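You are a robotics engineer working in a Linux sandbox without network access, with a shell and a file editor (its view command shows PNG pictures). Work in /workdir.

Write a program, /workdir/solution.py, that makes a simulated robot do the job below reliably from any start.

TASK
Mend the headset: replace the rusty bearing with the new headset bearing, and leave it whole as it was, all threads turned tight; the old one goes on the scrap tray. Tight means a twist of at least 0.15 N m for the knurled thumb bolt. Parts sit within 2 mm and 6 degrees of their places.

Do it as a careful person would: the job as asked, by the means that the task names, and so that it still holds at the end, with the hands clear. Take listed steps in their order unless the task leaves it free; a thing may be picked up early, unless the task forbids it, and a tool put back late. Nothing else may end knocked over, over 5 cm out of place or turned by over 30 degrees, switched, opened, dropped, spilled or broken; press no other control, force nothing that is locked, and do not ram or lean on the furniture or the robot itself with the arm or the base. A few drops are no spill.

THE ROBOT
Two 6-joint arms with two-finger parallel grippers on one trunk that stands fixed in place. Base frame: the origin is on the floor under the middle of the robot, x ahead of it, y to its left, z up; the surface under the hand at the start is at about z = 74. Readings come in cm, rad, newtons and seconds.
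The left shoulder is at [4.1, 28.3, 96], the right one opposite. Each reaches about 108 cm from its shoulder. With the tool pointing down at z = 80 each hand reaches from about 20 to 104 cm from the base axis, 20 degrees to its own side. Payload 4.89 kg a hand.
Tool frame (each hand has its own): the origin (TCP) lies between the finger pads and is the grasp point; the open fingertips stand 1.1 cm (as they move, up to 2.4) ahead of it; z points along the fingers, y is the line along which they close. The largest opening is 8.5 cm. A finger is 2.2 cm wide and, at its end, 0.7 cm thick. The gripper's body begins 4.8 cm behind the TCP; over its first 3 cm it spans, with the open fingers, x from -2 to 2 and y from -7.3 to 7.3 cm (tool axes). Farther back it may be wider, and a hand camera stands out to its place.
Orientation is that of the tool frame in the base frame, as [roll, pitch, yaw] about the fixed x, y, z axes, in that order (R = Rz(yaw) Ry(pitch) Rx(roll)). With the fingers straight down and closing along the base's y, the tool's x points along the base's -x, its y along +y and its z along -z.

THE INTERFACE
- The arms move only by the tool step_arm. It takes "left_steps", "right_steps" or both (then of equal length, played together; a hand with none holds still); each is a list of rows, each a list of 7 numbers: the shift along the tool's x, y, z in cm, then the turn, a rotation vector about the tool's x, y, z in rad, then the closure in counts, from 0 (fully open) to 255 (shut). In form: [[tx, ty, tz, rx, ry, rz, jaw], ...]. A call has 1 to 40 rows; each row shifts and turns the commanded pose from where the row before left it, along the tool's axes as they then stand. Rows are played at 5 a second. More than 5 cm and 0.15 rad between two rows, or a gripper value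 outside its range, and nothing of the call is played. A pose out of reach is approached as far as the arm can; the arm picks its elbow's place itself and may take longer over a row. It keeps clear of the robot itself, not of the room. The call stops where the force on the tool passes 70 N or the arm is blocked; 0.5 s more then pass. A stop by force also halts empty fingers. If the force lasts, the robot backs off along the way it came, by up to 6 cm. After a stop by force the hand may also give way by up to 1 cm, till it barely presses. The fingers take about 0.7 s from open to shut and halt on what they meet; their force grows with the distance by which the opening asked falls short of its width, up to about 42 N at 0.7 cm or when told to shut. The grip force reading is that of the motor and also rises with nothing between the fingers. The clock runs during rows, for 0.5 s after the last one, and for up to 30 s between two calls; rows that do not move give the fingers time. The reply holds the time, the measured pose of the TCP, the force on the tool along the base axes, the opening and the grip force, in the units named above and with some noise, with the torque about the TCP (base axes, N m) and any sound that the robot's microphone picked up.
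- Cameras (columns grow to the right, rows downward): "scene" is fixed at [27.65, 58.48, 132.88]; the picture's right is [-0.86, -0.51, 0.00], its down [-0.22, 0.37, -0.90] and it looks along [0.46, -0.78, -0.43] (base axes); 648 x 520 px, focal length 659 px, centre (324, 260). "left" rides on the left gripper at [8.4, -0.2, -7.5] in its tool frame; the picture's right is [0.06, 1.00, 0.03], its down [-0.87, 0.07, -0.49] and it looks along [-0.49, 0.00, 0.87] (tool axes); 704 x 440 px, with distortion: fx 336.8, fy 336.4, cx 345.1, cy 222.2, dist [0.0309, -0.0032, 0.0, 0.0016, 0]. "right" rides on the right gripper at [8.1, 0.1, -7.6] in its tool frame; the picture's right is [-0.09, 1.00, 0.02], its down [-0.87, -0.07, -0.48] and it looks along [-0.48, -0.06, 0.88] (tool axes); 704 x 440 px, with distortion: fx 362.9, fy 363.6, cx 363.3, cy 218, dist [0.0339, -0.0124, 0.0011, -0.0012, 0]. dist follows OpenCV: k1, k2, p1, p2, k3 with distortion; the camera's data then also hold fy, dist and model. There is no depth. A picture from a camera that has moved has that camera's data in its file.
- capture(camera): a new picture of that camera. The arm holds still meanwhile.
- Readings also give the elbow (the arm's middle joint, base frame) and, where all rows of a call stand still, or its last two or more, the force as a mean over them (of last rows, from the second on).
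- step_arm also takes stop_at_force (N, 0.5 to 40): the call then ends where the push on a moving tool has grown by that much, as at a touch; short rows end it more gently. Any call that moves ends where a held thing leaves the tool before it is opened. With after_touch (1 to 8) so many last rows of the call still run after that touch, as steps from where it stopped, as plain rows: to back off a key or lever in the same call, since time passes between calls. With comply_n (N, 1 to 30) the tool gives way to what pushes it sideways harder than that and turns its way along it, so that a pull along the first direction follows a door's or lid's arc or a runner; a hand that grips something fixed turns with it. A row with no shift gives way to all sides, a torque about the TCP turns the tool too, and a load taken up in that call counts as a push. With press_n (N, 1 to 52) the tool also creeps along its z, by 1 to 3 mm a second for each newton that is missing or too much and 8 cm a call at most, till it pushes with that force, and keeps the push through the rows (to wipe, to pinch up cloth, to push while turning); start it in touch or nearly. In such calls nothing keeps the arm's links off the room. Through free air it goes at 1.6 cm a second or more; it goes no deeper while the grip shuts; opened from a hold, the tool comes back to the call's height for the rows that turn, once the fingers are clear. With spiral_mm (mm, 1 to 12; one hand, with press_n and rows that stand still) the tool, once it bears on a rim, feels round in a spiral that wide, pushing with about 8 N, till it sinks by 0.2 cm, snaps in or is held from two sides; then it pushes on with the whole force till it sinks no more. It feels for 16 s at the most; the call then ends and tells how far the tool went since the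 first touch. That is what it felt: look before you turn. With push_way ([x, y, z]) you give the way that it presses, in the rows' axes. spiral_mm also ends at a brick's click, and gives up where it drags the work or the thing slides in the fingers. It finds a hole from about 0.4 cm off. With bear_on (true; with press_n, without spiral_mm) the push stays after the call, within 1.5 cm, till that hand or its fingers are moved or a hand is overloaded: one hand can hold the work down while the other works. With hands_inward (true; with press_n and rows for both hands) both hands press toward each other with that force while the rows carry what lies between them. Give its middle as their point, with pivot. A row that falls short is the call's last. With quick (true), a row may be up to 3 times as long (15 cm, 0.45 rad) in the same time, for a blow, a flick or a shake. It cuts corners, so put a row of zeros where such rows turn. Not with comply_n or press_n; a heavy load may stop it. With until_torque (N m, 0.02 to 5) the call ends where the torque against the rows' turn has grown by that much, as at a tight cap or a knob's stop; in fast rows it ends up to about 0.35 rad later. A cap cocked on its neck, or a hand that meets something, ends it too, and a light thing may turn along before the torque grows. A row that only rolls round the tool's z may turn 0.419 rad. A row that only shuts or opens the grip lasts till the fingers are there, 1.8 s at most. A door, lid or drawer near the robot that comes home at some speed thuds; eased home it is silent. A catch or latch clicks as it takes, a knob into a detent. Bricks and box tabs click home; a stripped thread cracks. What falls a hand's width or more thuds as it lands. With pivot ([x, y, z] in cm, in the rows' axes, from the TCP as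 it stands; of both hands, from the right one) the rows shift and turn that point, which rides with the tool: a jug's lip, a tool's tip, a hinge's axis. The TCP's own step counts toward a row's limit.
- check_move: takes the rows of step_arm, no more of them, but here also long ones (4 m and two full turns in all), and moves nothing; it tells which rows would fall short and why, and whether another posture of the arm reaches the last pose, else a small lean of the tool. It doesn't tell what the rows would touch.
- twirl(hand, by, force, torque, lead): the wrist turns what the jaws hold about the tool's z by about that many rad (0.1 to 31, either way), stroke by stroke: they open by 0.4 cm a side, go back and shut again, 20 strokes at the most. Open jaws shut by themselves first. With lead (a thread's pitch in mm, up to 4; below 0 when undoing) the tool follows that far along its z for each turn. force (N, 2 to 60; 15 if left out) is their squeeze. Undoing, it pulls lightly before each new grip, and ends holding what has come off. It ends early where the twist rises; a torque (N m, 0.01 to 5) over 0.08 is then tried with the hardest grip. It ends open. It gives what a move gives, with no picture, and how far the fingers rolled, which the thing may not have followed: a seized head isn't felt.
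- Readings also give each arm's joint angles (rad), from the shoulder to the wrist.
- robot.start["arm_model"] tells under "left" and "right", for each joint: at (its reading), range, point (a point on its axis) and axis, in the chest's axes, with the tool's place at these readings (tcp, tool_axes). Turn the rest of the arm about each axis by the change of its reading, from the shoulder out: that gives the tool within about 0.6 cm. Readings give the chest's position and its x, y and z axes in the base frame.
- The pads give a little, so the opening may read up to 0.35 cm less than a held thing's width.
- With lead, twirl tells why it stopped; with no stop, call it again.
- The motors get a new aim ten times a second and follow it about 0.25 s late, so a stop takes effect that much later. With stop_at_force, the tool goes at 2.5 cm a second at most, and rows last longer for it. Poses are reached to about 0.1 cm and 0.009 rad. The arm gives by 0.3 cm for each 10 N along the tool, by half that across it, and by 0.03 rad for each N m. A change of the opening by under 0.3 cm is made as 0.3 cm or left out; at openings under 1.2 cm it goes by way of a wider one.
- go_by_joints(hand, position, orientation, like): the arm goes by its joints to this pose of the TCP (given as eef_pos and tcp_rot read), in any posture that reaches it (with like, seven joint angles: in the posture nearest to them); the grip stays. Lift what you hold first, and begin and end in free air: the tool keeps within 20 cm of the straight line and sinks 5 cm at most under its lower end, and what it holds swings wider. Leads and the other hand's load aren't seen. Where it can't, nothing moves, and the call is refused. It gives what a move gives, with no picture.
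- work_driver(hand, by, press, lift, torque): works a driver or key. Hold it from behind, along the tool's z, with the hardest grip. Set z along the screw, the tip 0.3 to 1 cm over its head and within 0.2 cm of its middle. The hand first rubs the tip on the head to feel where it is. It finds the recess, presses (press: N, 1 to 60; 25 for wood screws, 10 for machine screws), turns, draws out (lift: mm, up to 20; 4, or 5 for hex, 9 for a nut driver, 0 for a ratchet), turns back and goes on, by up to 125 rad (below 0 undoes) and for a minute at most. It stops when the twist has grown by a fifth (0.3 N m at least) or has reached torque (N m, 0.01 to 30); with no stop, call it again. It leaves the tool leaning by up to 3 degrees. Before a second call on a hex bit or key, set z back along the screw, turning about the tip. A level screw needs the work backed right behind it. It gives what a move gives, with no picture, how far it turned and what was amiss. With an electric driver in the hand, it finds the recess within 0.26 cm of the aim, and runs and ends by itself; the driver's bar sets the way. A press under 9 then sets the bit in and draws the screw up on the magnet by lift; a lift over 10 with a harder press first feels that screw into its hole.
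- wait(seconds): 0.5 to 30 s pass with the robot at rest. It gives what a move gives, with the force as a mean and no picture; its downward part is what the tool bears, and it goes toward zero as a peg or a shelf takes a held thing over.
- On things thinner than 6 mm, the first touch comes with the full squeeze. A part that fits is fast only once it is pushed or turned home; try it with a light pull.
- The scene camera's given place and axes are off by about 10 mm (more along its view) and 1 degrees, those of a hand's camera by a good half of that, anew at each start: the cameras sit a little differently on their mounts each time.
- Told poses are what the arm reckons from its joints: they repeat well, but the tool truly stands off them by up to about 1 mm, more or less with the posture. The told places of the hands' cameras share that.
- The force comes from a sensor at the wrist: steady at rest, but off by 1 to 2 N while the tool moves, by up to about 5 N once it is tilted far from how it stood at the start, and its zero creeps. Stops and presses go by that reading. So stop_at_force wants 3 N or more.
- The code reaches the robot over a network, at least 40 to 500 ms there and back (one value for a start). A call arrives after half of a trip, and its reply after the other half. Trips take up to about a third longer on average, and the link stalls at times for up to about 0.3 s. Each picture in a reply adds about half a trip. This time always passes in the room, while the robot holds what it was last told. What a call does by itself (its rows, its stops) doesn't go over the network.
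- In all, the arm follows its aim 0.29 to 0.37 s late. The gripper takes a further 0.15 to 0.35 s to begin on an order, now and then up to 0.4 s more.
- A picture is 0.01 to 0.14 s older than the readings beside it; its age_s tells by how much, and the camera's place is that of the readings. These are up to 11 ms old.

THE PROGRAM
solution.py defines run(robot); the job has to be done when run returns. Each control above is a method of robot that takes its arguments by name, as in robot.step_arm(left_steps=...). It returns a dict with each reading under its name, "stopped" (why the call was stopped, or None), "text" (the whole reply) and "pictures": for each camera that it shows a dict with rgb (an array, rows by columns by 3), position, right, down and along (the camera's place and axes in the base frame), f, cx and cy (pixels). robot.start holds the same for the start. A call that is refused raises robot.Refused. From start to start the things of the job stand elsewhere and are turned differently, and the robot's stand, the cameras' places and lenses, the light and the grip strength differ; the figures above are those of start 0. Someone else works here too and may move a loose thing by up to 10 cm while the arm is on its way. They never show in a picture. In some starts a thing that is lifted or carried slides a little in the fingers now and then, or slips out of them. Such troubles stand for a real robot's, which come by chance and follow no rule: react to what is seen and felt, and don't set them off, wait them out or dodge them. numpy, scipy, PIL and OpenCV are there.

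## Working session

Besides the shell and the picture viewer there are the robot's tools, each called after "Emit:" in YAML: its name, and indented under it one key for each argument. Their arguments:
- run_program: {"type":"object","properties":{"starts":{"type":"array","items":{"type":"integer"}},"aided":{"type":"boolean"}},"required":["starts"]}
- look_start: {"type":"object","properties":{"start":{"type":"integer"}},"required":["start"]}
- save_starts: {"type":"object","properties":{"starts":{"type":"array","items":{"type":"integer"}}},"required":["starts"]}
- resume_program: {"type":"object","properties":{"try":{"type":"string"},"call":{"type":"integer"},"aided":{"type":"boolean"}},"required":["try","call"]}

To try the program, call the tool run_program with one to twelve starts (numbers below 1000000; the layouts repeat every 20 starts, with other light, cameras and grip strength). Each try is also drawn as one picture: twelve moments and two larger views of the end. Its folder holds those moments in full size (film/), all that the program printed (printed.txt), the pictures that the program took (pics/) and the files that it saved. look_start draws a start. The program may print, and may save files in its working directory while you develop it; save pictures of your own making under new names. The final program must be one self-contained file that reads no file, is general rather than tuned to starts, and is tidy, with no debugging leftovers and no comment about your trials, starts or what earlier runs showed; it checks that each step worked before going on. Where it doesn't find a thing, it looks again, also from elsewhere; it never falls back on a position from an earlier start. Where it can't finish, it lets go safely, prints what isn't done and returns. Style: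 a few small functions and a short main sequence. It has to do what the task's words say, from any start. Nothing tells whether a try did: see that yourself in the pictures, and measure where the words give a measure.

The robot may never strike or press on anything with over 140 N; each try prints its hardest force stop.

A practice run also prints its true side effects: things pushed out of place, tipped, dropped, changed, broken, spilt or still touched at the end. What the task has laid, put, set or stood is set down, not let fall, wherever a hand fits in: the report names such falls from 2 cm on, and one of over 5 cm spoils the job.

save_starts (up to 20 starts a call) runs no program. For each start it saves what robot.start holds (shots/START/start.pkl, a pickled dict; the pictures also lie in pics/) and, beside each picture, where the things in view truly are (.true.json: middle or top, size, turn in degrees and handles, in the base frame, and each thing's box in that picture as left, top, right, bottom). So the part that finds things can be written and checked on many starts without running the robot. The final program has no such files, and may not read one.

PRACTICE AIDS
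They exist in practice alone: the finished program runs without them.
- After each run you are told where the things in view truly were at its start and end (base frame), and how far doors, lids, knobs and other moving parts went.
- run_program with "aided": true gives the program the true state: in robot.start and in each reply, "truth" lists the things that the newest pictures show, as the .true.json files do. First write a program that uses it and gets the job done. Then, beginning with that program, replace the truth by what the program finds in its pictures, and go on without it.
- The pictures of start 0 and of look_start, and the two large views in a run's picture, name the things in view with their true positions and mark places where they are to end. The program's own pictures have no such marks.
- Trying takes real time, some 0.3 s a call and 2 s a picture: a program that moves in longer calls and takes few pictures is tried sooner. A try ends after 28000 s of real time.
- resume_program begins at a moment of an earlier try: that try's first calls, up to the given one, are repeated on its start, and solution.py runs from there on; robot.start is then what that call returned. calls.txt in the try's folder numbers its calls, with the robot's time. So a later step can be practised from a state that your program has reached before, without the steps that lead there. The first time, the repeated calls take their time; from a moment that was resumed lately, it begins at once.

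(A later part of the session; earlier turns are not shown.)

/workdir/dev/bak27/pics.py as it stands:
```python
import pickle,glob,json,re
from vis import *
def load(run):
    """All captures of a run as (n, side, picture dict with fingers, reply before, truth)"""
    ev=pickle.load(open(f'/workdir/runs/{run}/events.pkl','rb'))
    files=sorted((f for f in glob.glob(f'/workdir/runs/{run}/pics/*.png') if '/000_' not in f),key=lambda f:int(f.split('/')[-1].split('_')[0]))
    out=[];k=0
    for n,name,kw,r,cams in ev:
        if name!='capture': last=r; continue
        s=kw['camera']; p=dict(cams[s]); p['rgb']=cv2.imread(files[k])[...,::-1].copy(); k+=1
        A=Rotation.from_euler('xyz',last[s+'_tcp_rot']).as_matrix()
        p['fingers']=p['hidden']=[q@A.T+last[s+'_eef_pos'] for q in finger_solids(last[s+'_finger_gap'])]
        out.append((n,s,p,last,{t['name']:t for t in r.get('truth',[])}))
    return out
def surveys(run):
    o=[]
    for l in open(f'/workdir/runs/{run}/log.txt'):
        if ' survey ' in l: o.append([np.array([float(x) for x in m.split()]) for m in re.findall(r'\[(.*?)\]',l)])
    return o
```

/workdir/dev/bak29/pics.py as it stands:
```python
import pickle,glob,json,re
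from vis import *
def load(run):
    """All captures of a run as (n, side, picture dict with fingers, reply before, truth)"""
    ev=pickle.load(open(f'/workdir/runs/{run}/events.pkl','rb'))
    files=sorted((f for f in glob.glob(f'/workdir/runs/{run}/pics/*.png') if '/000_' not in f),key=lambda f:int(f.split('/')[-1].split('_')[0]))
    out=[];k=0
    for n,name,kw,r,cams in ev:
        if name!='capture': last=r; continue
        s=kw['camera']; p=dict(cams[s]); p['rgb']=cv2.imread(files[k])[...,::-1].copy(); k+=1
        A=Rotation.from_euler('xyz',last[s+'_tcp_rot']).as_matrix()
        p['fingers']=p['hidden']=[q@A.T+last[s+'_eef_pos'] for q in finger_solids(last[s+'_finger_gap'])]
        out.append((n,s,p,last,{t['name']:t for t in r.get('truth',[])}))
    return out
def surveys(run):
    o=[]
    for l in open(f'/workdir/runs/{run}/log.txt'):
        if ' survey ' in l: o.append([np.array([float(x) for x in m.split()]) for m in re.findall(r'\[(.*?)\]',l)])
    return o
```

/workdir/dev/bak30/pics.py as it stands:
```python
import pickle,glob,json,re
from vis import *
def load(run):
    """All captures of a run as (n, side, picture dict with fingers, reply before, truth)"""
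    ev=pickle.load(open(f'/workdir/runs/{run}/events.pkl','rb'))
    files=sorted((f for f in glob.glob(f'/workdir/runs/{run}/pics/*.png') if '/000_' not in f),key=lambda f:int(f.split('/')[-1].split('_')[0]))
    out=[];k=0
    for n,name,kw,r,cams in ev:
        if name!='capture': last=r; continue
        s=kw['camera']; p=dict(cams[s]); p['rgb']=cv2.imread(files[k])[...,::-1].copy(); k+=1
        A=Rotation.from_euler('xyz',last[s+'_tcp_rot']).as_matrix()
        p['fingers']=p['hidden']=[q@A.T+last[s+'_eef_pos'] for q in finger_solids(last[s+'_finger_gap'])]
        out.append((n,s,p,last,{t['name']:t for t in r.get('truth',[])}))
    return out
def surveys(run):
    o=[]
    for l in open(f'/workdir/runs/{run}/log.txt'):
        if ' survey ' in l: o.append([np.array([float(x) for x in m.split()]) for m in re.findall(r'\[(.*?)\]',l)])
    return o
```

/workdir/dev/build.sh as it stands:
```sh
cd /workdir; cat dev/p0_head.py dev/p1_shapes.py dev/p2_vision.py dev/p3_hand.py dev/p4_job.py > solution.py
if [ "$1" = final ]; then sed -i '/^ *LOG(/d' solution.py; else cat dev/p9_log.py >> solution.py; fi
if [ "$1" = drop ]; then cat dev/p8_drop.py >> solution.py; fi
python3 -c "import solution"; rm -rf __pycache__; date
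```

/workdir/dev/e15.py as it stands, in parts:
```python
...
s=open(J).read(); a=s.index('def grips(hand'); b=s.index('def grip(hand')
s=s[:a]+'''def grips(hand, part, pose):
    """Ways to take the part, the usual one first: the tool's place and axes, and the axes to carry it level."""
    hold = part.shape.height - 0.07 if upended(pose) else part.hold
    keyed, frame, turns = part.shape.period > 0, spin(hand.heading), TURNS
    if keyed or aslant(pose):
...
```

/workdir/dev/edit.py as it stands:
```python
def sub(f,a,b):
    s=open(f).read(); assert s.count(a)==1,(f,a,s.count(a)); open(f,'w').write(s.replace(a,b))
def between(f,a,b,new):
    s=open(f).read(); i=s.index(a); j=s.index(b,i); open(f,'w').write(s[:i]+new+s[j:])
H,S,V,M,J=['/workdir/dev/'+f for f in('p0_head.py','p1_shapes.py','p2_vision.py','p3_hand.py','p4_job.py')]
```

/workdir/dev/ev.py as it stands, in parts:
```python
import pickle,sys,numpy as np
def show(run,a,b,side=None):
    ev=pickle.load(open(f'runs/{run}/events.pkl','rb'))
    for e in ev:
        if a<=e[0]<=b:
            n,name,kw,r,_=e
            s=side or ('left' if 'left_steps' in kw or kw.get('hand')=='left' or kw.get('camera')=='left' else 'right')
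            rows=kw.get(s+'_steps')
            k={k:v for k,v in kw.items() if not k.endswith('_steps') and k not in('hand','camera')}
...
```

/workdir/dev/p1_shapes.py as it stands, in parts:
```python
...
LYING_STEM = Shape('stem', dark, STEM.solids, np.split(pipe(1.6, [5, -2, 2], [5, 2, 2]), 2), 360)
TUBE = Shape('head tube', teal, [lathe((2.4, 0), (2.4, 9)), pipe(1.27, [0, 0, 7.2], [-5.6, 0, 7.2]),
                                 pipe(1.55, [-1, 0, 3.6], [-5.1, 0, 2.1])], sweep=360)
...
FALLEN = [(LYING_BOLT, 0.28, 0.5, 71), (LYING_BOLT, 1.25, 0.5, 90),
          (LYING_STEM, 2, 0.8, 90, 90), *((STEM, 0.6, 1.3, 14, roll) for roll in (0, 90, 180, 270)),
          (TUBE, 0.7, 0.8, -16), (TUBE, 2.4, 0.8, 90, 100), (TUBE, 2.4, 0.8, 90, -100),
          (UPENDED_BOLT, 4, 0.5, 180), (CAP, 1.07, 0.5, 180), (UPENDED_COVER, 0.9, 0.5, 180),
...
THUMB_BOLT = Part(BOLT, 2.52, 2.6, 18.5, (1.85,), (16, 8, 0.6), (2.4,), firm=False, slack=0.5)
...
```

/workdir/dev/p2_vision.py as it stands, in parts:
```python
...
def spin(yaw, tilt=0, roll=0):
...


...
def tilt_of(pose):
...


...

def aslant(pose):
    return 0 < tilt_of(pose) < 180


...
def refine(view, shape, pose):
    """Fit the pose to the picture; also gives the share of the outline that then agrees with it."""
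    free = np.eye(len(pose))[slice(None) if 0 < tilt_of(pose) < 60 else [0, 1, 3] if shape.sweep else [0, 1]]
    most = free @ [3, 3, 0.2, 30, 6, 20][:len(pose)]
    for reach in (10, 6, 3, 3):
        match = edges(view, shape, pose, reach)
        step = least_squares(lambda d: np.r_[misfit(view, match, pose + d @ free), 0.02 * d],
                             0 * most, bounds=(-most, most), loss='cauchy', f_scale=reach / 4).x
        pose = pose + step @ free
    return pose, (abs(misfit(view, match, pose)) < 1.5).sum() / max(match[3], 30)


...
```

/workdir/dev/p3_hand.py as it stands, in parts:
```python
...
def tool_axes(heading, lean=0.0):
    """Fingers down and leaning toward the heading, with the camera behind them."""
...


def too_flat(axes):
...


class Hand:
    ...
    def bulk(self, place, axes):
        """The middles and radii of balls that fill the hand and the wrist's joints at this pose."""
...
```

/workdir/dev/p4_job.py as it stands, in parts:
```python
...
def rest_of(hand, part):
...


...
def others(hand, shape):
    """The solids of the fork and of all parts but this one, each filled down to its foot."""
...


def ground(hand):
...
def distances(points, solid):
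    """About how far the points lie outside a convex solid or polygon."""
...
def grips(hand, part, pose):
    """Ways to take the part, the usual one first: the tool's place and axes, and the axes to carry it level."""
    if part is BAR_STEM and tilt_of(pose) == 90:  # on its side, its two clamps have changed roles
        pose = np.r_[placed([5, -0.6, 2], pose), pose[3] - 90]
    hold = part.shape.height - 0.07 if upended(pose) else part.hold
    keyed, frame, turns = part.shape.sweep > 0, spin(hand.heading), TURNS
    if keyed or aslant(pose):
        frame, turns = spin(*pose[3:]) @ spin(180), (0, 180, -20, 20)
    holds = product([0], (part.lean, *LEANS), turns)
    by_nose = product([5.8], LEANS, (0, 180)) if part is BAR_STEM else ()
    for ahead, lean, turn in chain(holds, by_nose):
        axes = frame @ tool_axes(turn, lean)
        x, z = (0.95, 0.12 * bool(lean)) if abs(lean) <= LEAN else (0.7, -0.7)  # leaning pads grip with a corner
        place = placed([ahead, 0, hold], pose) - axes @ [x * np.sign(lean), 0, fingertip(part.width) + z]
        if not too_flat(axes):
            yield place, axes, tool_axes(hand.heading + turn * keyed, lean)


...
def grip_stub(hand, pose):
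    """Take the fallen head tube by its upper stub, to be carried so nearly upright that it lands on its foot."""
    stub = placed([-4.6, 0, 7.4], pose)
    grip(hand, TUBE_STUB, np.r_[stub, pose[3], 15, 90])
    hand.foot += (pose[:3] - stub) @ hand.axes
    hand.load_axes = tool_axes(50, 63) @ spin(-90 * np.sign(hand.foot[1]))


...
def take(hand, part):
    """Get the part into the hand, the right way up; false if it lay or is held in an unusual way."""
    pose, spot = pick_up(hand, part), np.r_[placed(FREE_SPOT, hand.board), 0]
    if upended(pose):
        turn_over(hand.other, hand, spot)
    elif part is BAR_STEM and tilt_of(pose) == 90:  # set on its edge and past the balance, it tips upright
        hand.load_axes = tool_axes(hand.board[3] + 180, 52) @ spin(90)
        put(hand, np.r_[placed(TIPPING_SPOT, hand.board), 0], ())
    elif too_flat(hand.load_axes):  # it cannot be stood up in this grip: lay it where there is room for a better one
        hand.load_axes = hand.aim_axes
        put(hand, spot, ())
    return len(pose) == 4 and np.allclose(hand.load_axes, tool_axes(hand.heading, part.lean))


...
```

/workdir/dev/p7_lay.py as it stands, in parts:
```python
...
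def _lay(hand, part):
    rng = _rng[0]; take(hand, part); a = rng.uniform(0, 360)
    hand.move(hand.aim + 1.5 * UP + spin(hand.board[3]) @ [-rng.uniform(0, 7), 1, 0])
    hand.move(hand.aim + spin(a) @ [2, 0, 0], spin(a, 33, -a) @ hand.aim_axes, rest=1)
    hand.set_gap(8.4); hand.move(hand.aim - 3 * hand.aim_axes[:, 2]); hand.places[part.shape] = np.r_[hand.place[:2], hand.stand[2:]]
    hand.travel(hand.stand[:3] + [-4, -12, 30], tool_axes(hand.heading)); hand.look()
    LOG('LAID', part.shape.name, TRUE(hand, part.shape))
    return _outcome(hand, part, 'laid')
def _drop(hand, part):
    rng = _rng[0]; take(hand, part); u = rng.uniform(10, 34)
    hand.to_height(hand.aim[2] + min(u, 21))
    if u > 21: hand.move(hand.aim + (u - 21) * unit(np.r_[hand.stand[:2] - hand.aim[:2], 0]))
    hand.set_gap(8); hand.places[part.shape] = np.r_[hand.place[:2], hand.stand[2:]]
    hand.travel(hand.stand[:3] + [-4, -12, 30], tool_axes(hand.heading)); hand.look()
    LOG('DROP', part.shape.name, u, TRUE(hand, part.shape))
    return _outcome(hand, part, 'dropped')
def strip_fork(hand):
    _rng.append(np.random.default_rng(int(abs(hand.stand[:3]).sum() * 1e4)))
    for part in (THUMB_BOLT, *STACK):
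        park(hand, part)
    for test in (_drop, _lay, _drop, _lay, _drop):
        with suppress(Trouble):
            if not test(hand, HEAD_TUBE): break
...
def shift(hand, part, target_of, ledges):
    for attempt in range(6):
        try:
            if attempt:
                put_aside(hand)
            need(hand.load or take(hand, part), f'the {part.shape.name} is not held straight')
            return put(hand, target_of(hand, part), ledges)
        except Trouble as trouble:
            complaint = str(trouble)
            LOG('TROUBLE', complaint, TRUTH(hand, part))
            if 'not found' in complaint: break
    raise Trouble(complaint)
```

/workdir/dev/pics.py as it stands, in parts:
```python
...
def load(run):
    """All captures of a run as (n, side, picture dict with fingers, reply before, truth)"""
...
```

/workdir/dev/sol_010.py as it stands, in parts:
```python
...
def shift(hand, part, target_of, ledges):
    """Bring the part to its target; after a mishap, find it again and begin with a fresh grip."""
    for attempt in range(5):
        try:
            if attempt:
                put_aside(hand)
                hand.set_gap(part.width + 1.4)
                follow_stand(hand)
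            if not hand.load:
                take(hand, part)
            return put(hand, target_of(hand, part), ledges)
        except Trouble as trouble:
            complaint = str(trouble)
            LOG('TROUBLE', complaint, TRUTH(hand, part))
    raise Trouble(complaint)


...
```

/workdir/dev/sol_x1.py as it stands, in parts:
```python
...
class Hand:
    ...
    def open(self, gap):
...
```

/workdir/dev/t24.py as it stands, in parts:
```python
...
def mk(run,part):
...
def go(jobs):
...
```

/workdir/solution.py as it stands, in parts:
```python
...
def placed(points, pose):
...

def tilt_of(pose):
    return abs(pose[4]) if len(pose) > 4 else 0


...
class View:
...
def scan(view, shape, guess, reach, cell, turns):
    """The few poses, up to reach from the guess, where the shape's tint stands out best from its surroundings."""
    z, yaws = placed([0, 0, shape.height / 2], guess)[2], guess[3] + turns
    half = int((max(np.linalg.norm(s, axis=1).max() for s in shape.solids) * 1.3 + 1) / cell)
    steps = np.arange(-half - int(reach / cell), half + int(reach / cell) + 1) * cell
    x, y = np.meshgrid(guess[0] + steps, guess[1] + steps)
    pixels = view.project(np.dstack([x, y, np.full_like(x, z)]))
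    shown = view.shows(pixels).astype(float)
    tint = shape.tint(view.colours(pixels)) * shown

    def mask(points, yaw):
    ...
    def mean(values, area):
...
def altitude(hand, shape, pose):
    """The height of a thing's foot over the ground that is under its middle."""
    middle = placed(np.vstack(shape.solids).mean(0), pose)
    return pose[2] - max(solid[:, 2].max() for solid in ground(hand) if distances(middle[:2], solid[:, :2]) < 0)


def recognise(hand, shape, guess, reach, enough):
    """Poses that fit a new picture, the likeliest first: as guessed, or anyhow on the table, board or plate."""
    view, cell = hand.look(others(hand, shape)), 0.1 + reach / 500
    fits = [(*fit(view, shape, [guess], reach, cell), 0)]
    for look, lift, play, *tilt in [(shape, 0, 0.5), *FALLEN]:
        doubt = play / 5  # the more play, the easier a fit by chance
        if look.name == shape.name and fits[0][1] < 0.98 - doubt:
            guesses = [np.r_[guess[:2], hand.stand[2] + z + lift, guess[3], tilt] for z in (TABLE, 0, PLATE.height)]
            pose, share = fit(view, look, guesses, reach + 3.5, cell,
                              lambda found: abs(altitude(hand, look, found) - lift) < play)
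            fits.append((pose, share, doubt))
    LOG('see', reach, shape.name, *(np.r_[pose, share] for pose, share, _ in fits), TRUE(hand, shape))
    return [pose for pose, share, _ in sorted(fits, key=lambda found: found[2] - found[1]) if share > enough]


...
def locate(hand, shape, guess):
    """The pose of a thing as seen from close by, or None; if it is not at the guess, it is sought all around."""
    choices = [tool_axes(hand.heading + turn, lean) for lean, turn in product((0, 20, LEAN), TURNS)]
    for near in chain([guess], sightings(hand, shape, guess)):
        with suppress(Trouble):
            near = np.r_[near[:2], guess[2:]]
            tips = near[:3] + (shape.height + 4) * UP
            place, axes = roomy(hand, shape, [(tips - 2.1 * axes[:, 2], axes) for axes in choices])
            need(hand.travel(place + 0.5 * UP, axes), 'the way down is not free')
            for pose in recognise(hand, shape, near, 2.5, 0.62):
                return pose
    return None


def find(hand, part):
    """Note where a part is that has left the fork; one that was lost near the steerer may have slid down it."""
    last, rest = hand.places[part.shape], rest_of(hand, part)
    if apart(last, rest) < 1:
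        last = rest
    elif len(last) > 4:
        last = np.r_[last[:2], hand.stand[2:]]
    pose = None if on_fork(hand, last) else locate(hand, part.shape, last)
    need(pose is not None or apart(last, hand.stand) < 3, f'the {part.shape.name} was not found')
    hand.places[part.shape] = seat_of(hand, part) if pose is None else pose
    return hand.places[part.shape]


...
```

```bash
cd /workdir; for d in runs/031_*; do echo "== $d"; grep "OUTCOME\|DROP\|LAID\|TROUBLE" $d/log.txt | sed 's/\[ *[0-9.]* *-[0-9.]* *[0-9.]* *-[0-9. ]*\]//; s/head tube//g' | awk '{k=$0; sub(/^[0-9]* /,"",k); if(k!=p) print; p=k}' | cut -c1-120; done
```

```text
== runs/031_start180
167 DROP  10.24 T[51.4,-25.9,80.3] y-104 t0
189 OUTCOME dropped  OK  T[52.0,-24.3,80.3] y-104 t0
207 LAID  T[54.6,-22.9,80.3] y-104 t0
247 OUTCOME laid  OK  T[51.9,-24.2,80.3] y-105 t0
262 DROP  14.22 T[52.1,-26.2,80.3] y-101 t0
284 OUTCOME dropped  OK  T[52.0,-24.3,80.3] y-105 t0
302 LAID  T[49.5,-22.1,80.3] y-109 t0
331 OUTCOME laid  OK  T[52.0,-24.2,80.3] y-105 t0
347 DROP  22.43 T[52.5,-24.7,80.3] y-103 t0
366 OUTCOME dropped  OK  T[52.5,-24.8,80.3] y-102 t0
== runs/031_start182
167 DROP  23.11 T[53.2,-26.3,79.5] y-93 t0
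189 OUTCOME dropped  OK  T[52.2,-25.6,79.5] y-90 t0
207 LAID  T[58.2,-18.1,77.6] y-80 t90
323 TROUBLE the  was not found T[58.2,-18.1,77.6] y-80 t90
326 OUTCOME laid  FAILED the  was not found  T[58.2,-18.1,77.6] y-80 t90
== runs/031_start183
167 DROP  33.81 T[49.2,-30.1,77.9] y8 t90
182 TROUBLE there is no room for the hand at the  T[49.4,-30.4,79.3] y5 t90
208 TROUBLE there is no room for the hand at the  T[47.8,5.9,79.3] y-116 t90
228 TROUBLE there is no room for the hand at the  T[47.6,6.1,79.3] y-118 t90
248 TROUBLE there is no room for the hand at the  T[47.2,6.3,79.3] y-119 t90
271 TROUBLE there is no room for the hand at the  T[48.0,6.4,79.3] y-120 t90
274 OUTCOME dropped  FAILED there is no room for the hand at the   T[63.9,-20.8,103.9] y-84 t75
== runs/031_start184
167 DROP  11.75 T[37.1,-24.7,79.3] y-108 t0
189 OUTCOME dropped  OK  T[37.9,-22.8,79.3] y-108 t0
207 LAID  T[29.3,-15.1,1.7] y162 t90
258 TROUBLE the  was not found T[29.3,-15.1,1.7] y162 t90
261 OUTCOME laid  FAILED the  was not found  T[29.3,-15.1,1.7] y162 t90
== runs/031_start186
167 DROP  24.01 T[57.0,-39.2,78.7] y-151 t98
228 TROUBLE the  was not found T[57.0,-39.2,78.7] y-151 t98
231 OUTCOME dropped  FAILED the  was not found  T[57.0,-39.2,78.7] y-151 t98
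== runs/031_start187
166 DROP  15.54 T[48.4,-31.5,80.6] y-66 t16
177 TROUBLE the  is not held straight T[48.4,-31.6,82.1] y-66 t15
211 OUTCOME dropped  OK  T[49.1,-31.0,80.6] y-63 t0
229 LAID  T[50.4,-31.3,80.6] y-65 t0
254 OUTCOME laid  OK  T[49.2,-31.0,80.6] y-63 t0
270 DROP  33.54 T[49.9,-22.3,78.2] y-68 t90
284 TROUBLE there is no room for the hand at the  T[49.7,-22.5,79.7] y-71 t90
287 OUTCOME dropped  FAILED there is no room for the hand at the   T[63.2,-17.7,104.3] y-64 t75
== runs/031_start189
167 DROP  11.26 T[45.1,-17.9,80.0] y-94 t53
270 TROUBLE the  was not found T[45.1,-17.9,80.0] y-94 t53
273 OUTCOME dropped  FAILED the  was not found  T[45.1,-17.9,80.0] y-94 t53
== runs/031_start190
167 DROP  21.71 T[56.9,-30.4,79.9] y-74 t0
189 OUTCOME dropped  OK  T[56.1,-28.7,79.9] y-74 t0
207 LAID  T[-56.4,-90.9,2.3] y48 t90
263 TROUBLE the  was not found T[-56.4,-90.9,2.3] y48 t90
266 OUTCOME laid  FAILED the  was not found  T[-56.4,-90.9,2.3] y48 t90
== runs/031_start191
177 DROP  23.90 T[55.9,-22.7,79.0] y-67 t0
199 OUTCOME dropped  OK  T[53.2,-23.2,79.0] y-66 t0
217 LAID  T[50.5,-23.5,76.6] y-86 t90
231 TROUBLE there is no room for the hand at the  T[50.1,-23.6,78.1] y-88 t92
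234 OUTCOME laid  FAILED there is no room for the hand at the   T[69.2,-15.9,102.7] y-66 t77
== runs/031_start193
167 DROP  32.74 T[47.1,-24.3,77.8] y-18 t90
181 TROUBLE there is no room for the hand at the  T[47.2,-24.7,79.2] y-20 t90
204 TROUBLE there is no room for the hand at the  T[51.9,12.3,79.2] y-112 t90
224 TROUBLE there is no room for the hand at the  T[51.5,12.4,79.2] y-115 t91
227 OUTCOME dropped  FAILED there is no room for the hand at the   T[64.0,-15.9,104.0] y-106 t75
== runs/031_start196
173 DROP  21.91 T[56.2,-22.6,80.5] y-99 t16
184 TROUBLE the  is not held straight T[56.1,-22.5,82.0] y-99 t15
212 OUTCOME dropped  OK  T[55.9,-22.6,80.5] y-104 t0
230 LAID  T[61.5,-16.3,78.5] y-69 t90
301 TROUBLE the  was not found T[61.5,-16.3,78.5] y-69 t90
304 OUTCOME laid  FAILED the  was not found  T[61.5,-16.3,78.5] y-69 t90
== runs/031_start198
184 LAID  T[51.8,-9.1,77.7] y-80 t76
240 TROUBLE the  was not found T[51.8,-9.1,77.7] y-80 t76
243 OUTCOME laid  FAILED the  was not found  T[51.8,-9.1,77.7] y-80 t76
```

```bash
cd /workdir && python3 dev/ev.py 031_start187 279 288 | cut -c1-220; python3 dev/ev.py 031_start193 181 206 | cut -c1-200; cd dev; cat > t26.py <<'E'
from t24 import *
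def room(h,shape,place,axes):
    b,r=h.bulk(place,axes); D=np.array([s.distances(b,x)-r for x in s.ground(h)+s.others(h,shape)]); i,j=np.unravel_index(D.argmin(),D.shape); return f'{D.min():.1f}(s{i} b{j})'
for run in('031_start187','031_start193'):
  h=mk(run,s.HEAD_TUBE); h.gap=2.54
  for sg in(1,-1):
    for fx in (4.6,-4.6):
      foot=np.array([fx,-7*sg,1.5+1.9]); A=s.tool_axes(50,63)@s.spin(90*sg); t=s.rest_of(h,s.TUBE_STUB)
      print(sg,fx,[(turn,room(h,s.TUBE,t[:3]-a@foot,a)) for turn in(-90,-45,0,45,90,135) for a in[s.spin(turn)@A]])
E
python3 t26.py; grep "hold head" ../runs/031_start1{87,93,83,91}/log.txt | grep " 2\.[0-9]*$"
```

```text
279 876.3 step_arm r 6r [0.02, 4.5, 16.74, 0.0, 0.0, -0.0] j138 {'stop_at_force': 8} [45.78, -20.83, 84.25] [0.4, -0.1, -0.1] [-0.01, 0.05, -0.02] 3.87 
280 878.9 step_arm r 10r [0.03, 1.2, 4.47, 0.0, 0.0, -0.0] j138 {'stop_at_force': 6} [45.78, -20.8, 79.51] [0.4, 0.1, -0.2] [-0.06, 0.06, 0.01] 3.87 
281 879.8 step_arm r 1r [0.04, 0.06, 0.15, -0.0, -0.0, 0.0] j138 {'stop_at_force': 6} [45.76, -20.81, 79.42] [0.4, 0.2, -0.1] [-0.07, 0.04, -0.01] 3.87 
282 880.7 step_arm r 1r [0.04, 0.06, 0.21, -0.0, -0.0, 0.0] j138 {'stop_at_force': 6} [45.85, -20.88, 79.22] [0.7, -0.1, -0.1] [-0.02, 0.06, 0.01] 3.87 
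283 882.4 step_arm r 3r [0.0, 0.0, 0.0, 0.0, 0.0, 0.0] j255 {} [45.85, -20.89, 79.23] [0.4, -0.2, -0.2] [0.0, 0.02, -0.02] 2.52 
284 884.2 step_arm r 6r [-0.0, -0.39, -1.45, 0.0, 0.0, 0.0] j255 {'stop_at_force': 22} [45.83, -20.9, 80.68] [0.7, -0.3, -2.6] [0.05, 0.16, -0.01] 2.52 
285 887.6 step_arm r 13r [-0.02, -5.3, -19.88, 0.0, 0.0, 0.0] j255 {} [45.72, -20.97, 101.25] [1.1, 0.3, -2.7] [-0.02, 0.2, 0.0] 2.52 
286 889.5 step_arm r 6r [1.18, -15.14, -2.43, -0.26, -0.01, -0.07] j255 {} [59.59, -16.16, 106.02] [0.0, 0.1, -2.6] [-0.02, 0.06, 0.01] 2.52 
287 None capture r  {} None None None None 
288 890.8 step_arm l 3r [0.0, 0.0, 0.0, 0.0, 0.0, 0.0] j75 {} [41.89, 44.0, 111.94] [-0.8, 0.9, 0.4] [-0.11, -0.08, -0.02] 6.08 
181 623.2 step_arm r 6r [0.0, -0.39, -1.45, 0.0, 0.0, 0.0] j255 {'stop_at_force': 22} [43.32, -26.55, 80.26] [1.3, 0.7, -3.0] [-0.1, 0.27, 0.08] 2.47 
182 None check_move r 2r [-6.34, -40.57, 14.37, -0.0, 0.41, 1.52] j255 {} None None None None 
183 626.5 step_arm r 12r [0.02, -4.87, -18.03, 0.0, 0.0, 0.0] j255 {} [43.19, -26.49, 98.97] [1.3, 0.2, -2.1] [-0.05, 0.28, 0.1] 2.47 
184 630.2 step_arm r 14r [-29.86, -24.33, 6.55, -0.0, 0.41, 1.52] j255 {} [50.35, 16.34, 98.95] [1.1, 0.4, -1.9] [0.01, 0.22, -0.01] 2.47 
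185 638.5 step_arm r 7r [0.05, 4.86, 17.85, -0.0, 0.0, -0.0] j255 {'stop_at_force': 8} [50.38, 16.21, 80.49] [1.4, 0.2, -1.2] [0.06, 0.28, 0.0] 2.47 
186 640.4 step_arm r 7r [-0.0, 0.79, 2.91, 0.0, 0.0, 0.0] j255 {'stop_at_force': 8} [50.37, 16.2, 78.84] [0.4, 0.4, -0.4] [0.02, 0.12, 0.02] 2.47 stopped in row 7 (right hand): the force on the tool c
187 641.9 step_arm r 40r [0.0, 0.93, 3.41, 0.0, 0.0, 0.0] j255 {'stop_at_force': 4} [50.38, 16.22, 78.85] [1.0, 0.1, -1.1] [0.07, 0.22, 0.01] 2.47 stopped in row 4 (right hand): the force on the tool 
188 643.7 step_arm r 3r [0.0, 0.0, 0.0, 0.0, 0.0, 0.0] j150 {} [50.39, 16.21, 78.85] [1.2, 0.1, 0.4] [-0.01, 0.22, 0.01] 3.53 
189 644.8 step_arm r 2r [-0.0, -0.0, -3.0, 0.0, 0.0, 0.0] j150 {} [49.58, 16.48, 81.76] [1.0, 0.5, 0.1] [-0.07, 0.15, -0.01] 3.53 
190 None check_move r 2r [4.55, -13.34, -6.55, -0.27, -0.0, -0.03] j150 {} None None None None 
191 648.2 step_arm r 13r [-0.0, -5.09, -18.7, 0.0, 0.0, 0.0] j150 {} [49.55, 16.47, 101.1] [0.9, 0.7, 0.3] [-0.11, 0.15, 0.0] 3.53 
192 649.8 step_arm r 4r [4.62, -8.35, 1.49, -0.27, -0.0, -0.03] j150 {} [56.34, 9.58, 101.13] [1.3, 0.0, 0.2] [0.02, 0.21, -0.01] 3.53 
193 654.5 step_arm r 4r [0.01, 0.0, 9.4, -0.0, -0.0, -0.0] j150 {'stop_at_force': 8} [56.35, 9.59, 91.76] [1.4, -0.1, 0.3] [0.01, 0.22, 0.01] 3.53 
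194 None capture r  {} None None None None 
195 686.0 step_arm r 3r [0.0, 0.0, 0.0, 0.0, 0.0, 0.0] j138 {} [56.36, 9.59, 91.78] [1.3, 0.1, 0.3] [-0.01, 0.21, 0.02] 3.91 
196 None check_move r 2r [-4.58, 13.71, 12.27, 0.27, 0.01, 0.06] j138 {} None None None None 
197 688.0 step_arm r 6r [0.01, 0.04, -9.37, 0.0, 0.0, 0.0] j138 {} [56.33, 9.58, 101.14] [1.2, -0.2, -0.2] [0.05, 0.2, -0.01] 3.91 
198 689.6 step_arm r 4r [-4.44, 7.9, -0.67, 0.27, 0.01, 0.06] j138 {} [49.97, 16.17, 101.05] [1.4, 0.5, -0.2] [-0.09, 0.22, 0.01] 3.91 
199 697.4 step_arm r 6r [-0.02, 4.46, 16.72, -0.0, 0.0, -0.0] j138 {'stop_at_force': 8} [50.06, 16.17, 83.76] [0.6, 0.6, 0.7] [-0.09, 0.12, -0.01] 3.91 
200 700.2 step_arm r 10r [-0.01, 1.19, 4.43, -0.0, 0.0, -0.0] j138 {'stop_at_force': 6} [50.03, 16.12, 79.18] [1.3, 0.4, 0.3] [-0.05, 0.22, 0.01] 3.91 
201 701.1 step_arm r 1r [-0.04, 0.04, 0.19, 0.0, -0.0, 0.0] j138 {'stop_at_force': 6} [50.07, 16.22, 78.99] [0.8, 0.6, 0.7] [-0.09, 0.16, 0.01] 3.91 
202 702.0 step_arm r 1r [0.01, 0.05, 0.2, 0.0, -0.0, 0.0] j138 {'stop_at_force': 6} [50.17, 16.15, 78.8] [0.8, 0.5, 0.7] [-0.08, 0.16, 0.03] 3.91 
203 703.8 step_arm r 3r [0.0, 0.0, 0.0, 0.0, 0.0, 0.0] j255 {} [50.04, 16.24, 78.83] [-0.4, 0.2, 1.9] [-0.05, 0.03, -0.05] 2.51 
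204 705.7 step_arm r 6r [-0.0, -0.39, -1.45, 0.0, 0.0, 0.0] j255 {'stop_at_force': 22} [50.14, 16.15, 80.3] [0.8, 0.3, -2.4] [0.02, 0.15, 0.0] 2.51 
205 None check_move r 2r [-0.44, 0.67, 3.29, 0.0, 0.0, 0.0] j255 {} None None None None 
206 707.6 step_arm r 6r [0.01, 0.75, 2.75, 0.0, 0.0, 0.0] j255 {'stop_at_force': 8} [50.2, 16.17, 78.85] [0.6, 0.3, -1.5] [0.04, 0.16, 0.01] 2.47 stopped in row 6 (right hand): the force on the tool c
1 4.6 [(-90, '2.8(s13 b7)'), (-45, '2.5(s13 b7)'), (0, '2.1(s0 b7)'), (45, '-2.7(s5 b9)'), (90, '0.2(s5 b12)'), (135, '3.4(s2 b7)')]
1 -4.6 [(-90, '3.4(s2 b7)'), (-45, '3.4(s2 b7)'), (0, '2.5(s13 b7)'), (45, '2.5(s13 b7)'), (90, '-3.3(s5 b9)'), (135, '-4.6(s5 b11)')]
-1 4.6 [(-90, '3.4(s2 b3)'), (-45, '3.4(s2 b3)'), (0, '2.5(s13 b3)'), (45, '1.8(s5 b11)'), (90, '-3.3(s5 b9)'), (135, '2.1(s0 b3)')]
-1 -4.6 [(-90, '2.8(s13 b3)'), (-45, '2.5(s13 b3)'), (0, '-1.7(s5 b11)'), (45, '-2.7(s5 b9)'), (90, '0.2(s5 b12)'), (135, '3.4(s2 b3)')]
1 4.6 [(-90, '2.5(s13 b7)'), (-45, '2.5(s13 b7)'), (0, '1.9(s7 b13)'), (45, '-4.5(s5 b10)'), (90, '3.4(s5 b11)'), (135, '3.4(s2 b7)')]
1 -4.6 [(-90, '3.4(s2 b7)'), (-45, '3.4(s2 b7)'), (0, '2.5(s13 b7)'), (45, '2.7(s12 b7)'), (90, '-1.3(s5 b9)'), (135, '-1.2(s5 b11)')]
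-1 4.6 [(-90, '3.4(s2 b3)'), (-45, '3.4(s2 b3)'), (0, '2.5(s13 b3)'), (45, '2.7(s12 b3)'), (90, '-1.3(s5 b9)'), (135, '2.1(s0 b3)')]
-1 -4.6 [(-90, '2.5(s13 b3)'), (-45, '2.5(s13 b3)'), (0, '-3.5(s5 b11)'), (45, '-4.5(s5 b10)'), (90, '3.4(s2 b3)'), (135, '3.4(s2 b3)')]
../runs/031_start187/log.txt:283 hold head tube [-0.02  0.06  1.64] 2.52
../runs/031_start193/log.txt:180 hold head tube [ 0.02 -0.    1.65] 2.47
../runs/031_start193/log.txt:203 hold head tube [ 0.04 -0.03  1.66] 2.51
../runs/031_start193/log.txt:223 hold head tube [-0.09  0.02  1.63] 2.47
../runs/031_start183/log.txt:181 hold head tube [ 0.02 -0.06  1.64] 2.51
../runs/031_start183/log.txt:207 hold head tube [ 0.   -0.04  1.64] 2.48
../runs/031_start183/log.txt:227 hold head tube [-0.03 -0.03  1.7 ] 2.48
../runs/031_start183/log.txt:247 hold head tube [-0.03 -0.02  1.66] 2.48
../runs/031_start183/log.txt:270 hold head tube [0.01 0.01 1.63] 2.48
../runs/031_start191/log.txt:230 hold head tube [-0.03  0.02  1.64] 2.51
```

```bash
cd /workdir/dev && python3 - <<'E'
from edit import *
sub(S,"(TUBE, 2.4, 0.8, 90, 100), (TUBE, 2.4, 0.8, 90, -100)","(TUBE, 2.4, 1.3, 90, 95), (TUBE, 2.4, 1.3, 90, -95)")
sub(S,"(LYING_STEM, 2, 0.8, 90, 90)","(LYING_STEM, 2, 1.1, 90, 90)")
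sub(V,"""    free = np.eye(len(pose))[slice(None) if 0 < tilt_of(pose) < 60 else [0, 1, 3] if shape.sweep else [0, 1]]
""","""    propped = len(pose) == 6 or 0 < tilt_of(pose) < 60
    free = np.eye(len(pose))[slice(None) if propped else [0, 1, 3] if shape.sweep else [0, 1]]
""")
sub(V,"def aslant(pose):","def lying(pose):\n    return 60 < tilt_of(pose) < 120\n\n\ndef aslant(pose):")
s=open(J).read(); s=s.replace("tilt_of(pose) == 90","lying(pose)"); open(J,'w').write(s)
sub(J,"np.r_[stub, pose[3], 15, 90]","np.r_[stub, pose[3], pose[4] - 75, 90]")
sub(J,"    elif too_flat(hand.load_axes):  # it cannot be stood up in this grip: lay it where there is room for a better one","    elif part is THUMB_BOLT and too_flat(hand.load_axes):  # lay it where there is room for a better grip")
E
bash build.sh; cat > t25.py <<'E'
from t24 import *
import pickle
T='HEAD_TUBE'; jobs=[]
for st,n0 in((182,207),(186,167),(189,167),(196,230),(198,184),(187,270)):
    run=f'031_start{st}'; C=[(n,l) for n,_,p,l,_ in load(run) if n>n0]
    n,l=C[0]; jobs.append((run,n,T,tuple(l['right_eef_pos'][:2]),2.5))
    n,l=[(n,l) for n,l in C[1:] if l['right_eef_pos'][2]<95][0] if st!=187 else C[0]; jobs.append((run,n,T,tuple(l['right_eef_pos'][:2]),2.5))
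go(jobs[:-1])
E
python3 t25.py
```

```text
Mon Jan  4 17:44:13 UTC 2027
031_start182 211 0 see 2.50 head tube [ 50.46 -27.4 74.94 88.93 0.01] [ 56.23 -25.22 74.94 -76.51 0.41] [ 55.96 -25.34 74.84 -82.63 -8.17 0.33] [ 56.15 -22.2 78.22 -270.82 110.1 104.82 0.47] [ 56.38 -23.3 78.14 -274.53 77.71 -109.94 0.1 ]  34
031_start186 171 0 see 2.50 head tube [ 51.54 -32.55 75.95 -177.62 0. ] [ 57.06 -36.48 74.75 32.64 0.33] [ 56.68 -35.69 75.57 -272.71 -16.34 0.24] [ 55.46 -21.01 80.25 86.67 101.11 73.93 0.33] [ 53.49 -36.31 77.46 -61.2 81.67 -97.44 0.65]  34
031_start182 218 0 see 2.50 head tube [ 56.41 -20.52 74.94 -181.99 0.3 ] [ 56.89 -24.45 74.94 -80.16 0.19] [ 56.2 -19.91 76.04 -198.14 -6.26 0.29] [ 54.01 -20.38 77.04 8.8 88.18 116.28 0.55] [ 54.06 -20.37 77.24 9.69 91.73 -83.02 0.95]  33
031_start186 180 0 see 2.50 head tube [ 57. -16.02 75.95 -77.83 0.24] [ 55.99 -13.43 77.23 87.15 0.31] [ 55.91 -17.24 77.95 -107.89 -30.9 0.61] [ 56.12 -18.5 79.56 -275.18 72.82 106.67 0.55] [ 53.87 -15.54 78.38 -1.76 92.63 -114.53 0.44]  34
031_start189 171 0 see 2.50 head tube [ 43.02 -19.66 75.95 -205.14 0.27] [ 45.41 -18.77 75.95 29.34 0.43] [ 42.64 -19.12 76.05 -220.51 -20.24 0.47] [ 41.44 -20.39 77.98 28.87 98.94 111.23 0.75] [ 38.36 -21.78 79.15 21.16 85.75 -118.81 0.32]  36
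031_start196 234 0 see 2.50 head tube [ 52.79 -25.77 75.84 -125.02 0.08] [ 59.25 -19.06 75.84 -181.03 0.16] [ 59.32 -18.78 77.34 -97.38 -7.85 0.4 ] [ 58.82 -19.61 79.04 53.49 98.36 96.5 0.51] [ 57.72 -19.52 78.72 20.3 92.04 -86.72 0.91]  36
031_start196 241 0 see 2.50 head tube [ 59.82 -18.15 75.84 -184.21 0.26] [ 61.12 -21.27 75.84 -51.79 0.45] [ 61.45 -18.06 76.4 -265.65 -14.8 0.38] [ 57.86 -19.4 78.16 21.13 90.7 97.88 0.58] [ 57.84 -19.36 78.29 20.83 91.79 -85.01 0.84]  35
031_start189 178 0 see 2.50 head tube [ 45.87 -21.31 75.95 -105.93 0.32] [ 46.65 -20.75 75.95 4.44 0.42] [ 48.22 -20.92 76.77 7.82 -11.31 0.45] [ 41.15 -20.8 77.95 44.22 109.15 106.24 0.57] [ 48.04 -16.17 78.4 -135.84 70.37 -155.75 0.51]  37
031_start198 188 0 see 2.50 head tube [ 44.51 -18.14 74.29 -74.38 0.07] [ 49.32 -13.3 74.29 -170.8 0.24] [ 49.88 -16.79 74.59 -81.76 -27.87 0.28] [ 48.09 -12.02 77.17 19.11 77.53 73.84 0.35] [ 47.94 -11.75 77.17 16.5 77.73 -112.02 0.9 ]  35
031_start187 274 0 see 2.50 head tube [ 52.81 -23.52 76.03 29.99 0.24] [ 57.56 -16.77 77.31 -173.59 0.24] [ 58.66 -18.93 78.06 -53.51 -29.1 0.44] [ 54.63 -22.18 78.25 -158.7 91.17 97.02 0.97] [ 54.63 -22.18 78.06 -158.01 88.68 -114.42 0.45]  35
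031_start198 197 0 see 2.50 head tube [ 49.59 -10.72 74.29 -194.7 0.23] [ 49.95 -12.57 74.29 -171. 0.31] [ 49.57 -10.89 75.31 -186.4 -8.06 0.29] [ 53.61 -9.83 77.43 -154.74 70.64 115.24 0.5 ] [ 47.86 -11.73 76.98 15.17 76.8 -111.44 0.95]  34
```

View /workdir/tmp/a.png

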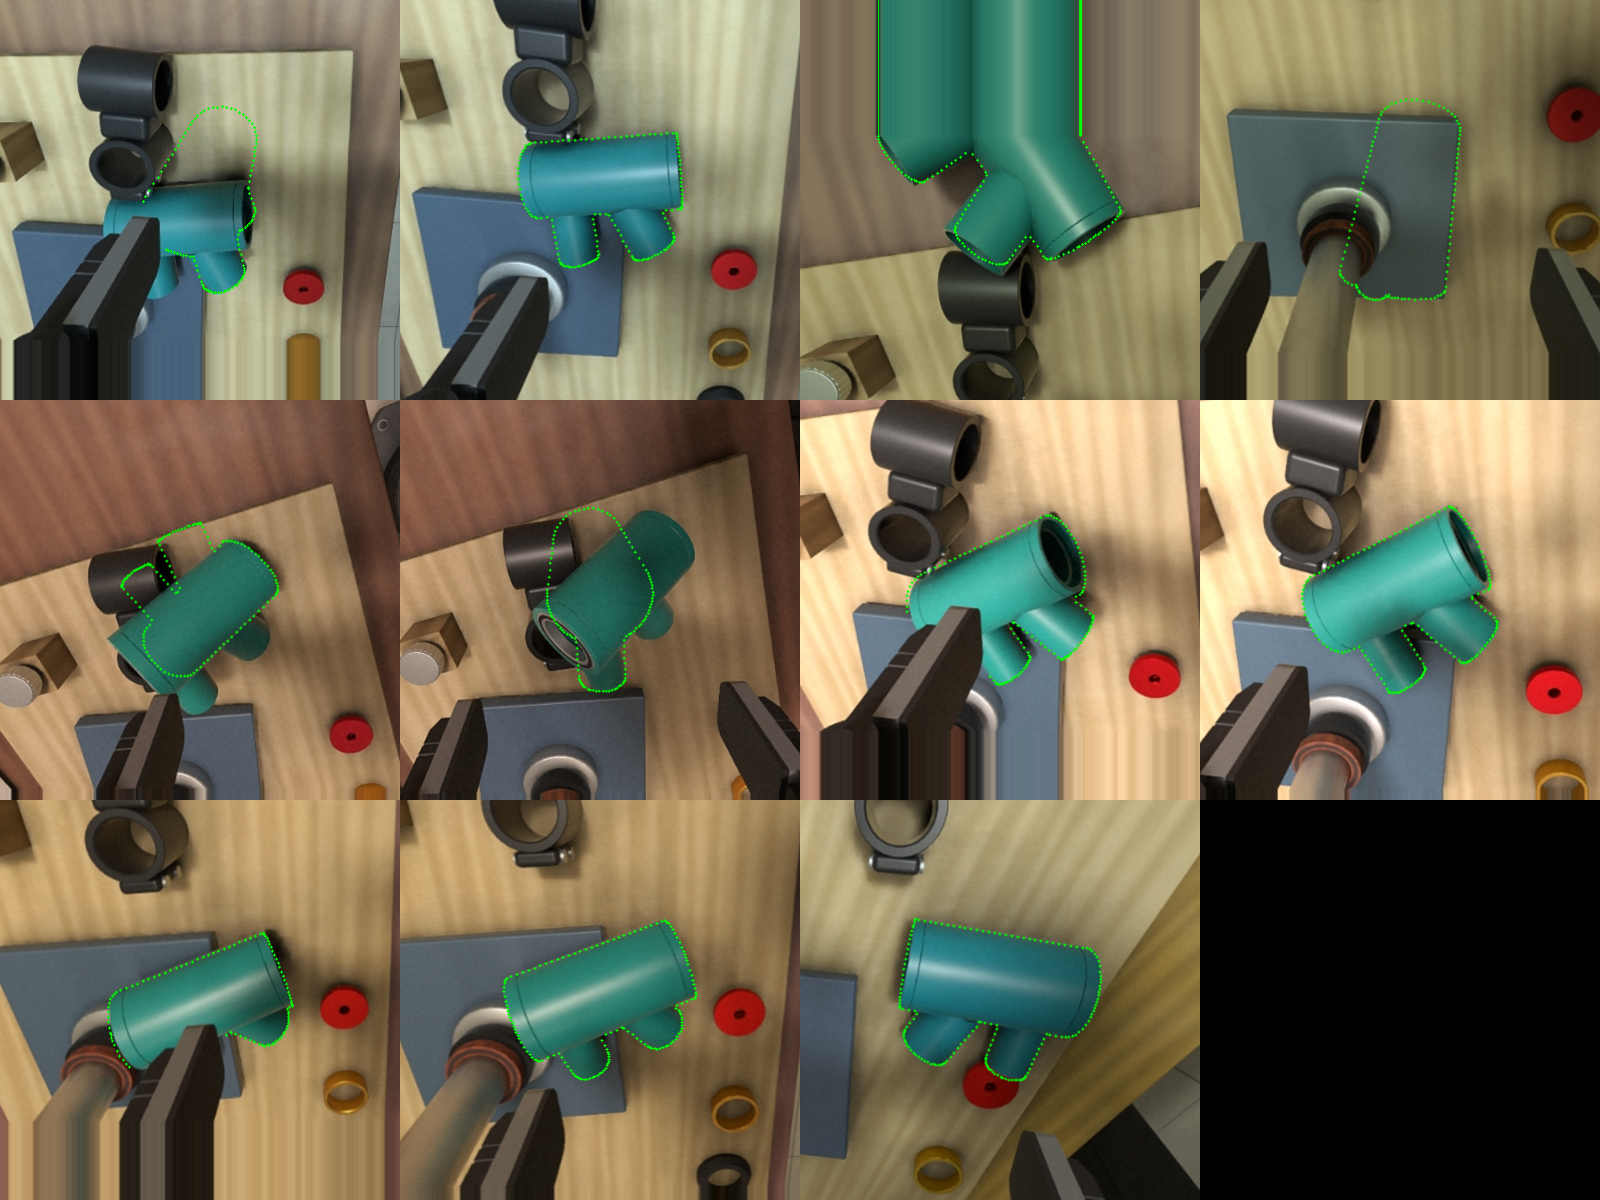

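```bash
cd /workdir/dev && python3 - <<'E'
from edit import *
sub(J,"""    return [pose for pose, share, _ in sorted(fits, key=lambda found: found[2] - found[1]) if share > enough]
""","""    fits.sort(key=lambda found: found[2] - found[1])
    return [pose for pose, share, doubt in fits if share > enough + doubt ** 2]
""")
sub(J,"            near = np.r_[near[:2], guess[2:]]\n","            near = np.r_[middle(shape, near)[:2], guess[2:]]\n")
sub(J,"        last = np.r_[last[:2], hand.stand[2:]]\n","        last = np.r_[middle(part.shape, last)[:2], hand.stand[2:]]\n")
sub(V,"z, yaws = placed([0, 0, shape.height / 2], guess)[2], guess[3] + turns","z, yaws = middle(shape, guess)[2], guess[3] + turns")
sub(V,"def tilt_of(pose):","def middle(shape, pose):\n    return placed([0, 0, shape.height / 2], pose)\n\n\ndef tilt_of(pose):")
sub(J,"""    \"\"\"The height of a thing's foot over the ground that is under its middle.\"\"\"
    middle = placed(np.vstack(shape.solids).mean(0), pose)
""","""    \"\"\"The height of a thing's foot over the ground that is under the bulk of it.\"\"\"
    centre = placed(np.vstack(shape.solids).mean(0), pose)
""")
sub(J,"distances(middle[:2], solid[:, :2])","distances(centre[:2], solid[:, :2])")
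F='/workdir/dev/p7_lay.py'
sub(F,"a = rng.uniform(0, 360)","a = hand.board[3] + rng.choice([0, 180]) + rng.uniform(-25, 25)")
sub(F,"spin(a, 33, -a)","spin(a, 42, -a)")
sub(F,"(_drop, _lay, _drop, _lay, _drop)","(_lay, _drop, _drop, _lay)")
sub(F,"rng.uniform(10, 34)","rng.uniform(22, 34)")
sub(F,"for attempt in range(6):","for attempt in range(5):")
E
bash build.sh && cat p7_lay.py >> ../solution.py && cd .. && python3 -c "import solution"; rm -rf __pycache__
```

```text
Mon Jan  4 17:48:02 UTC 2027
```

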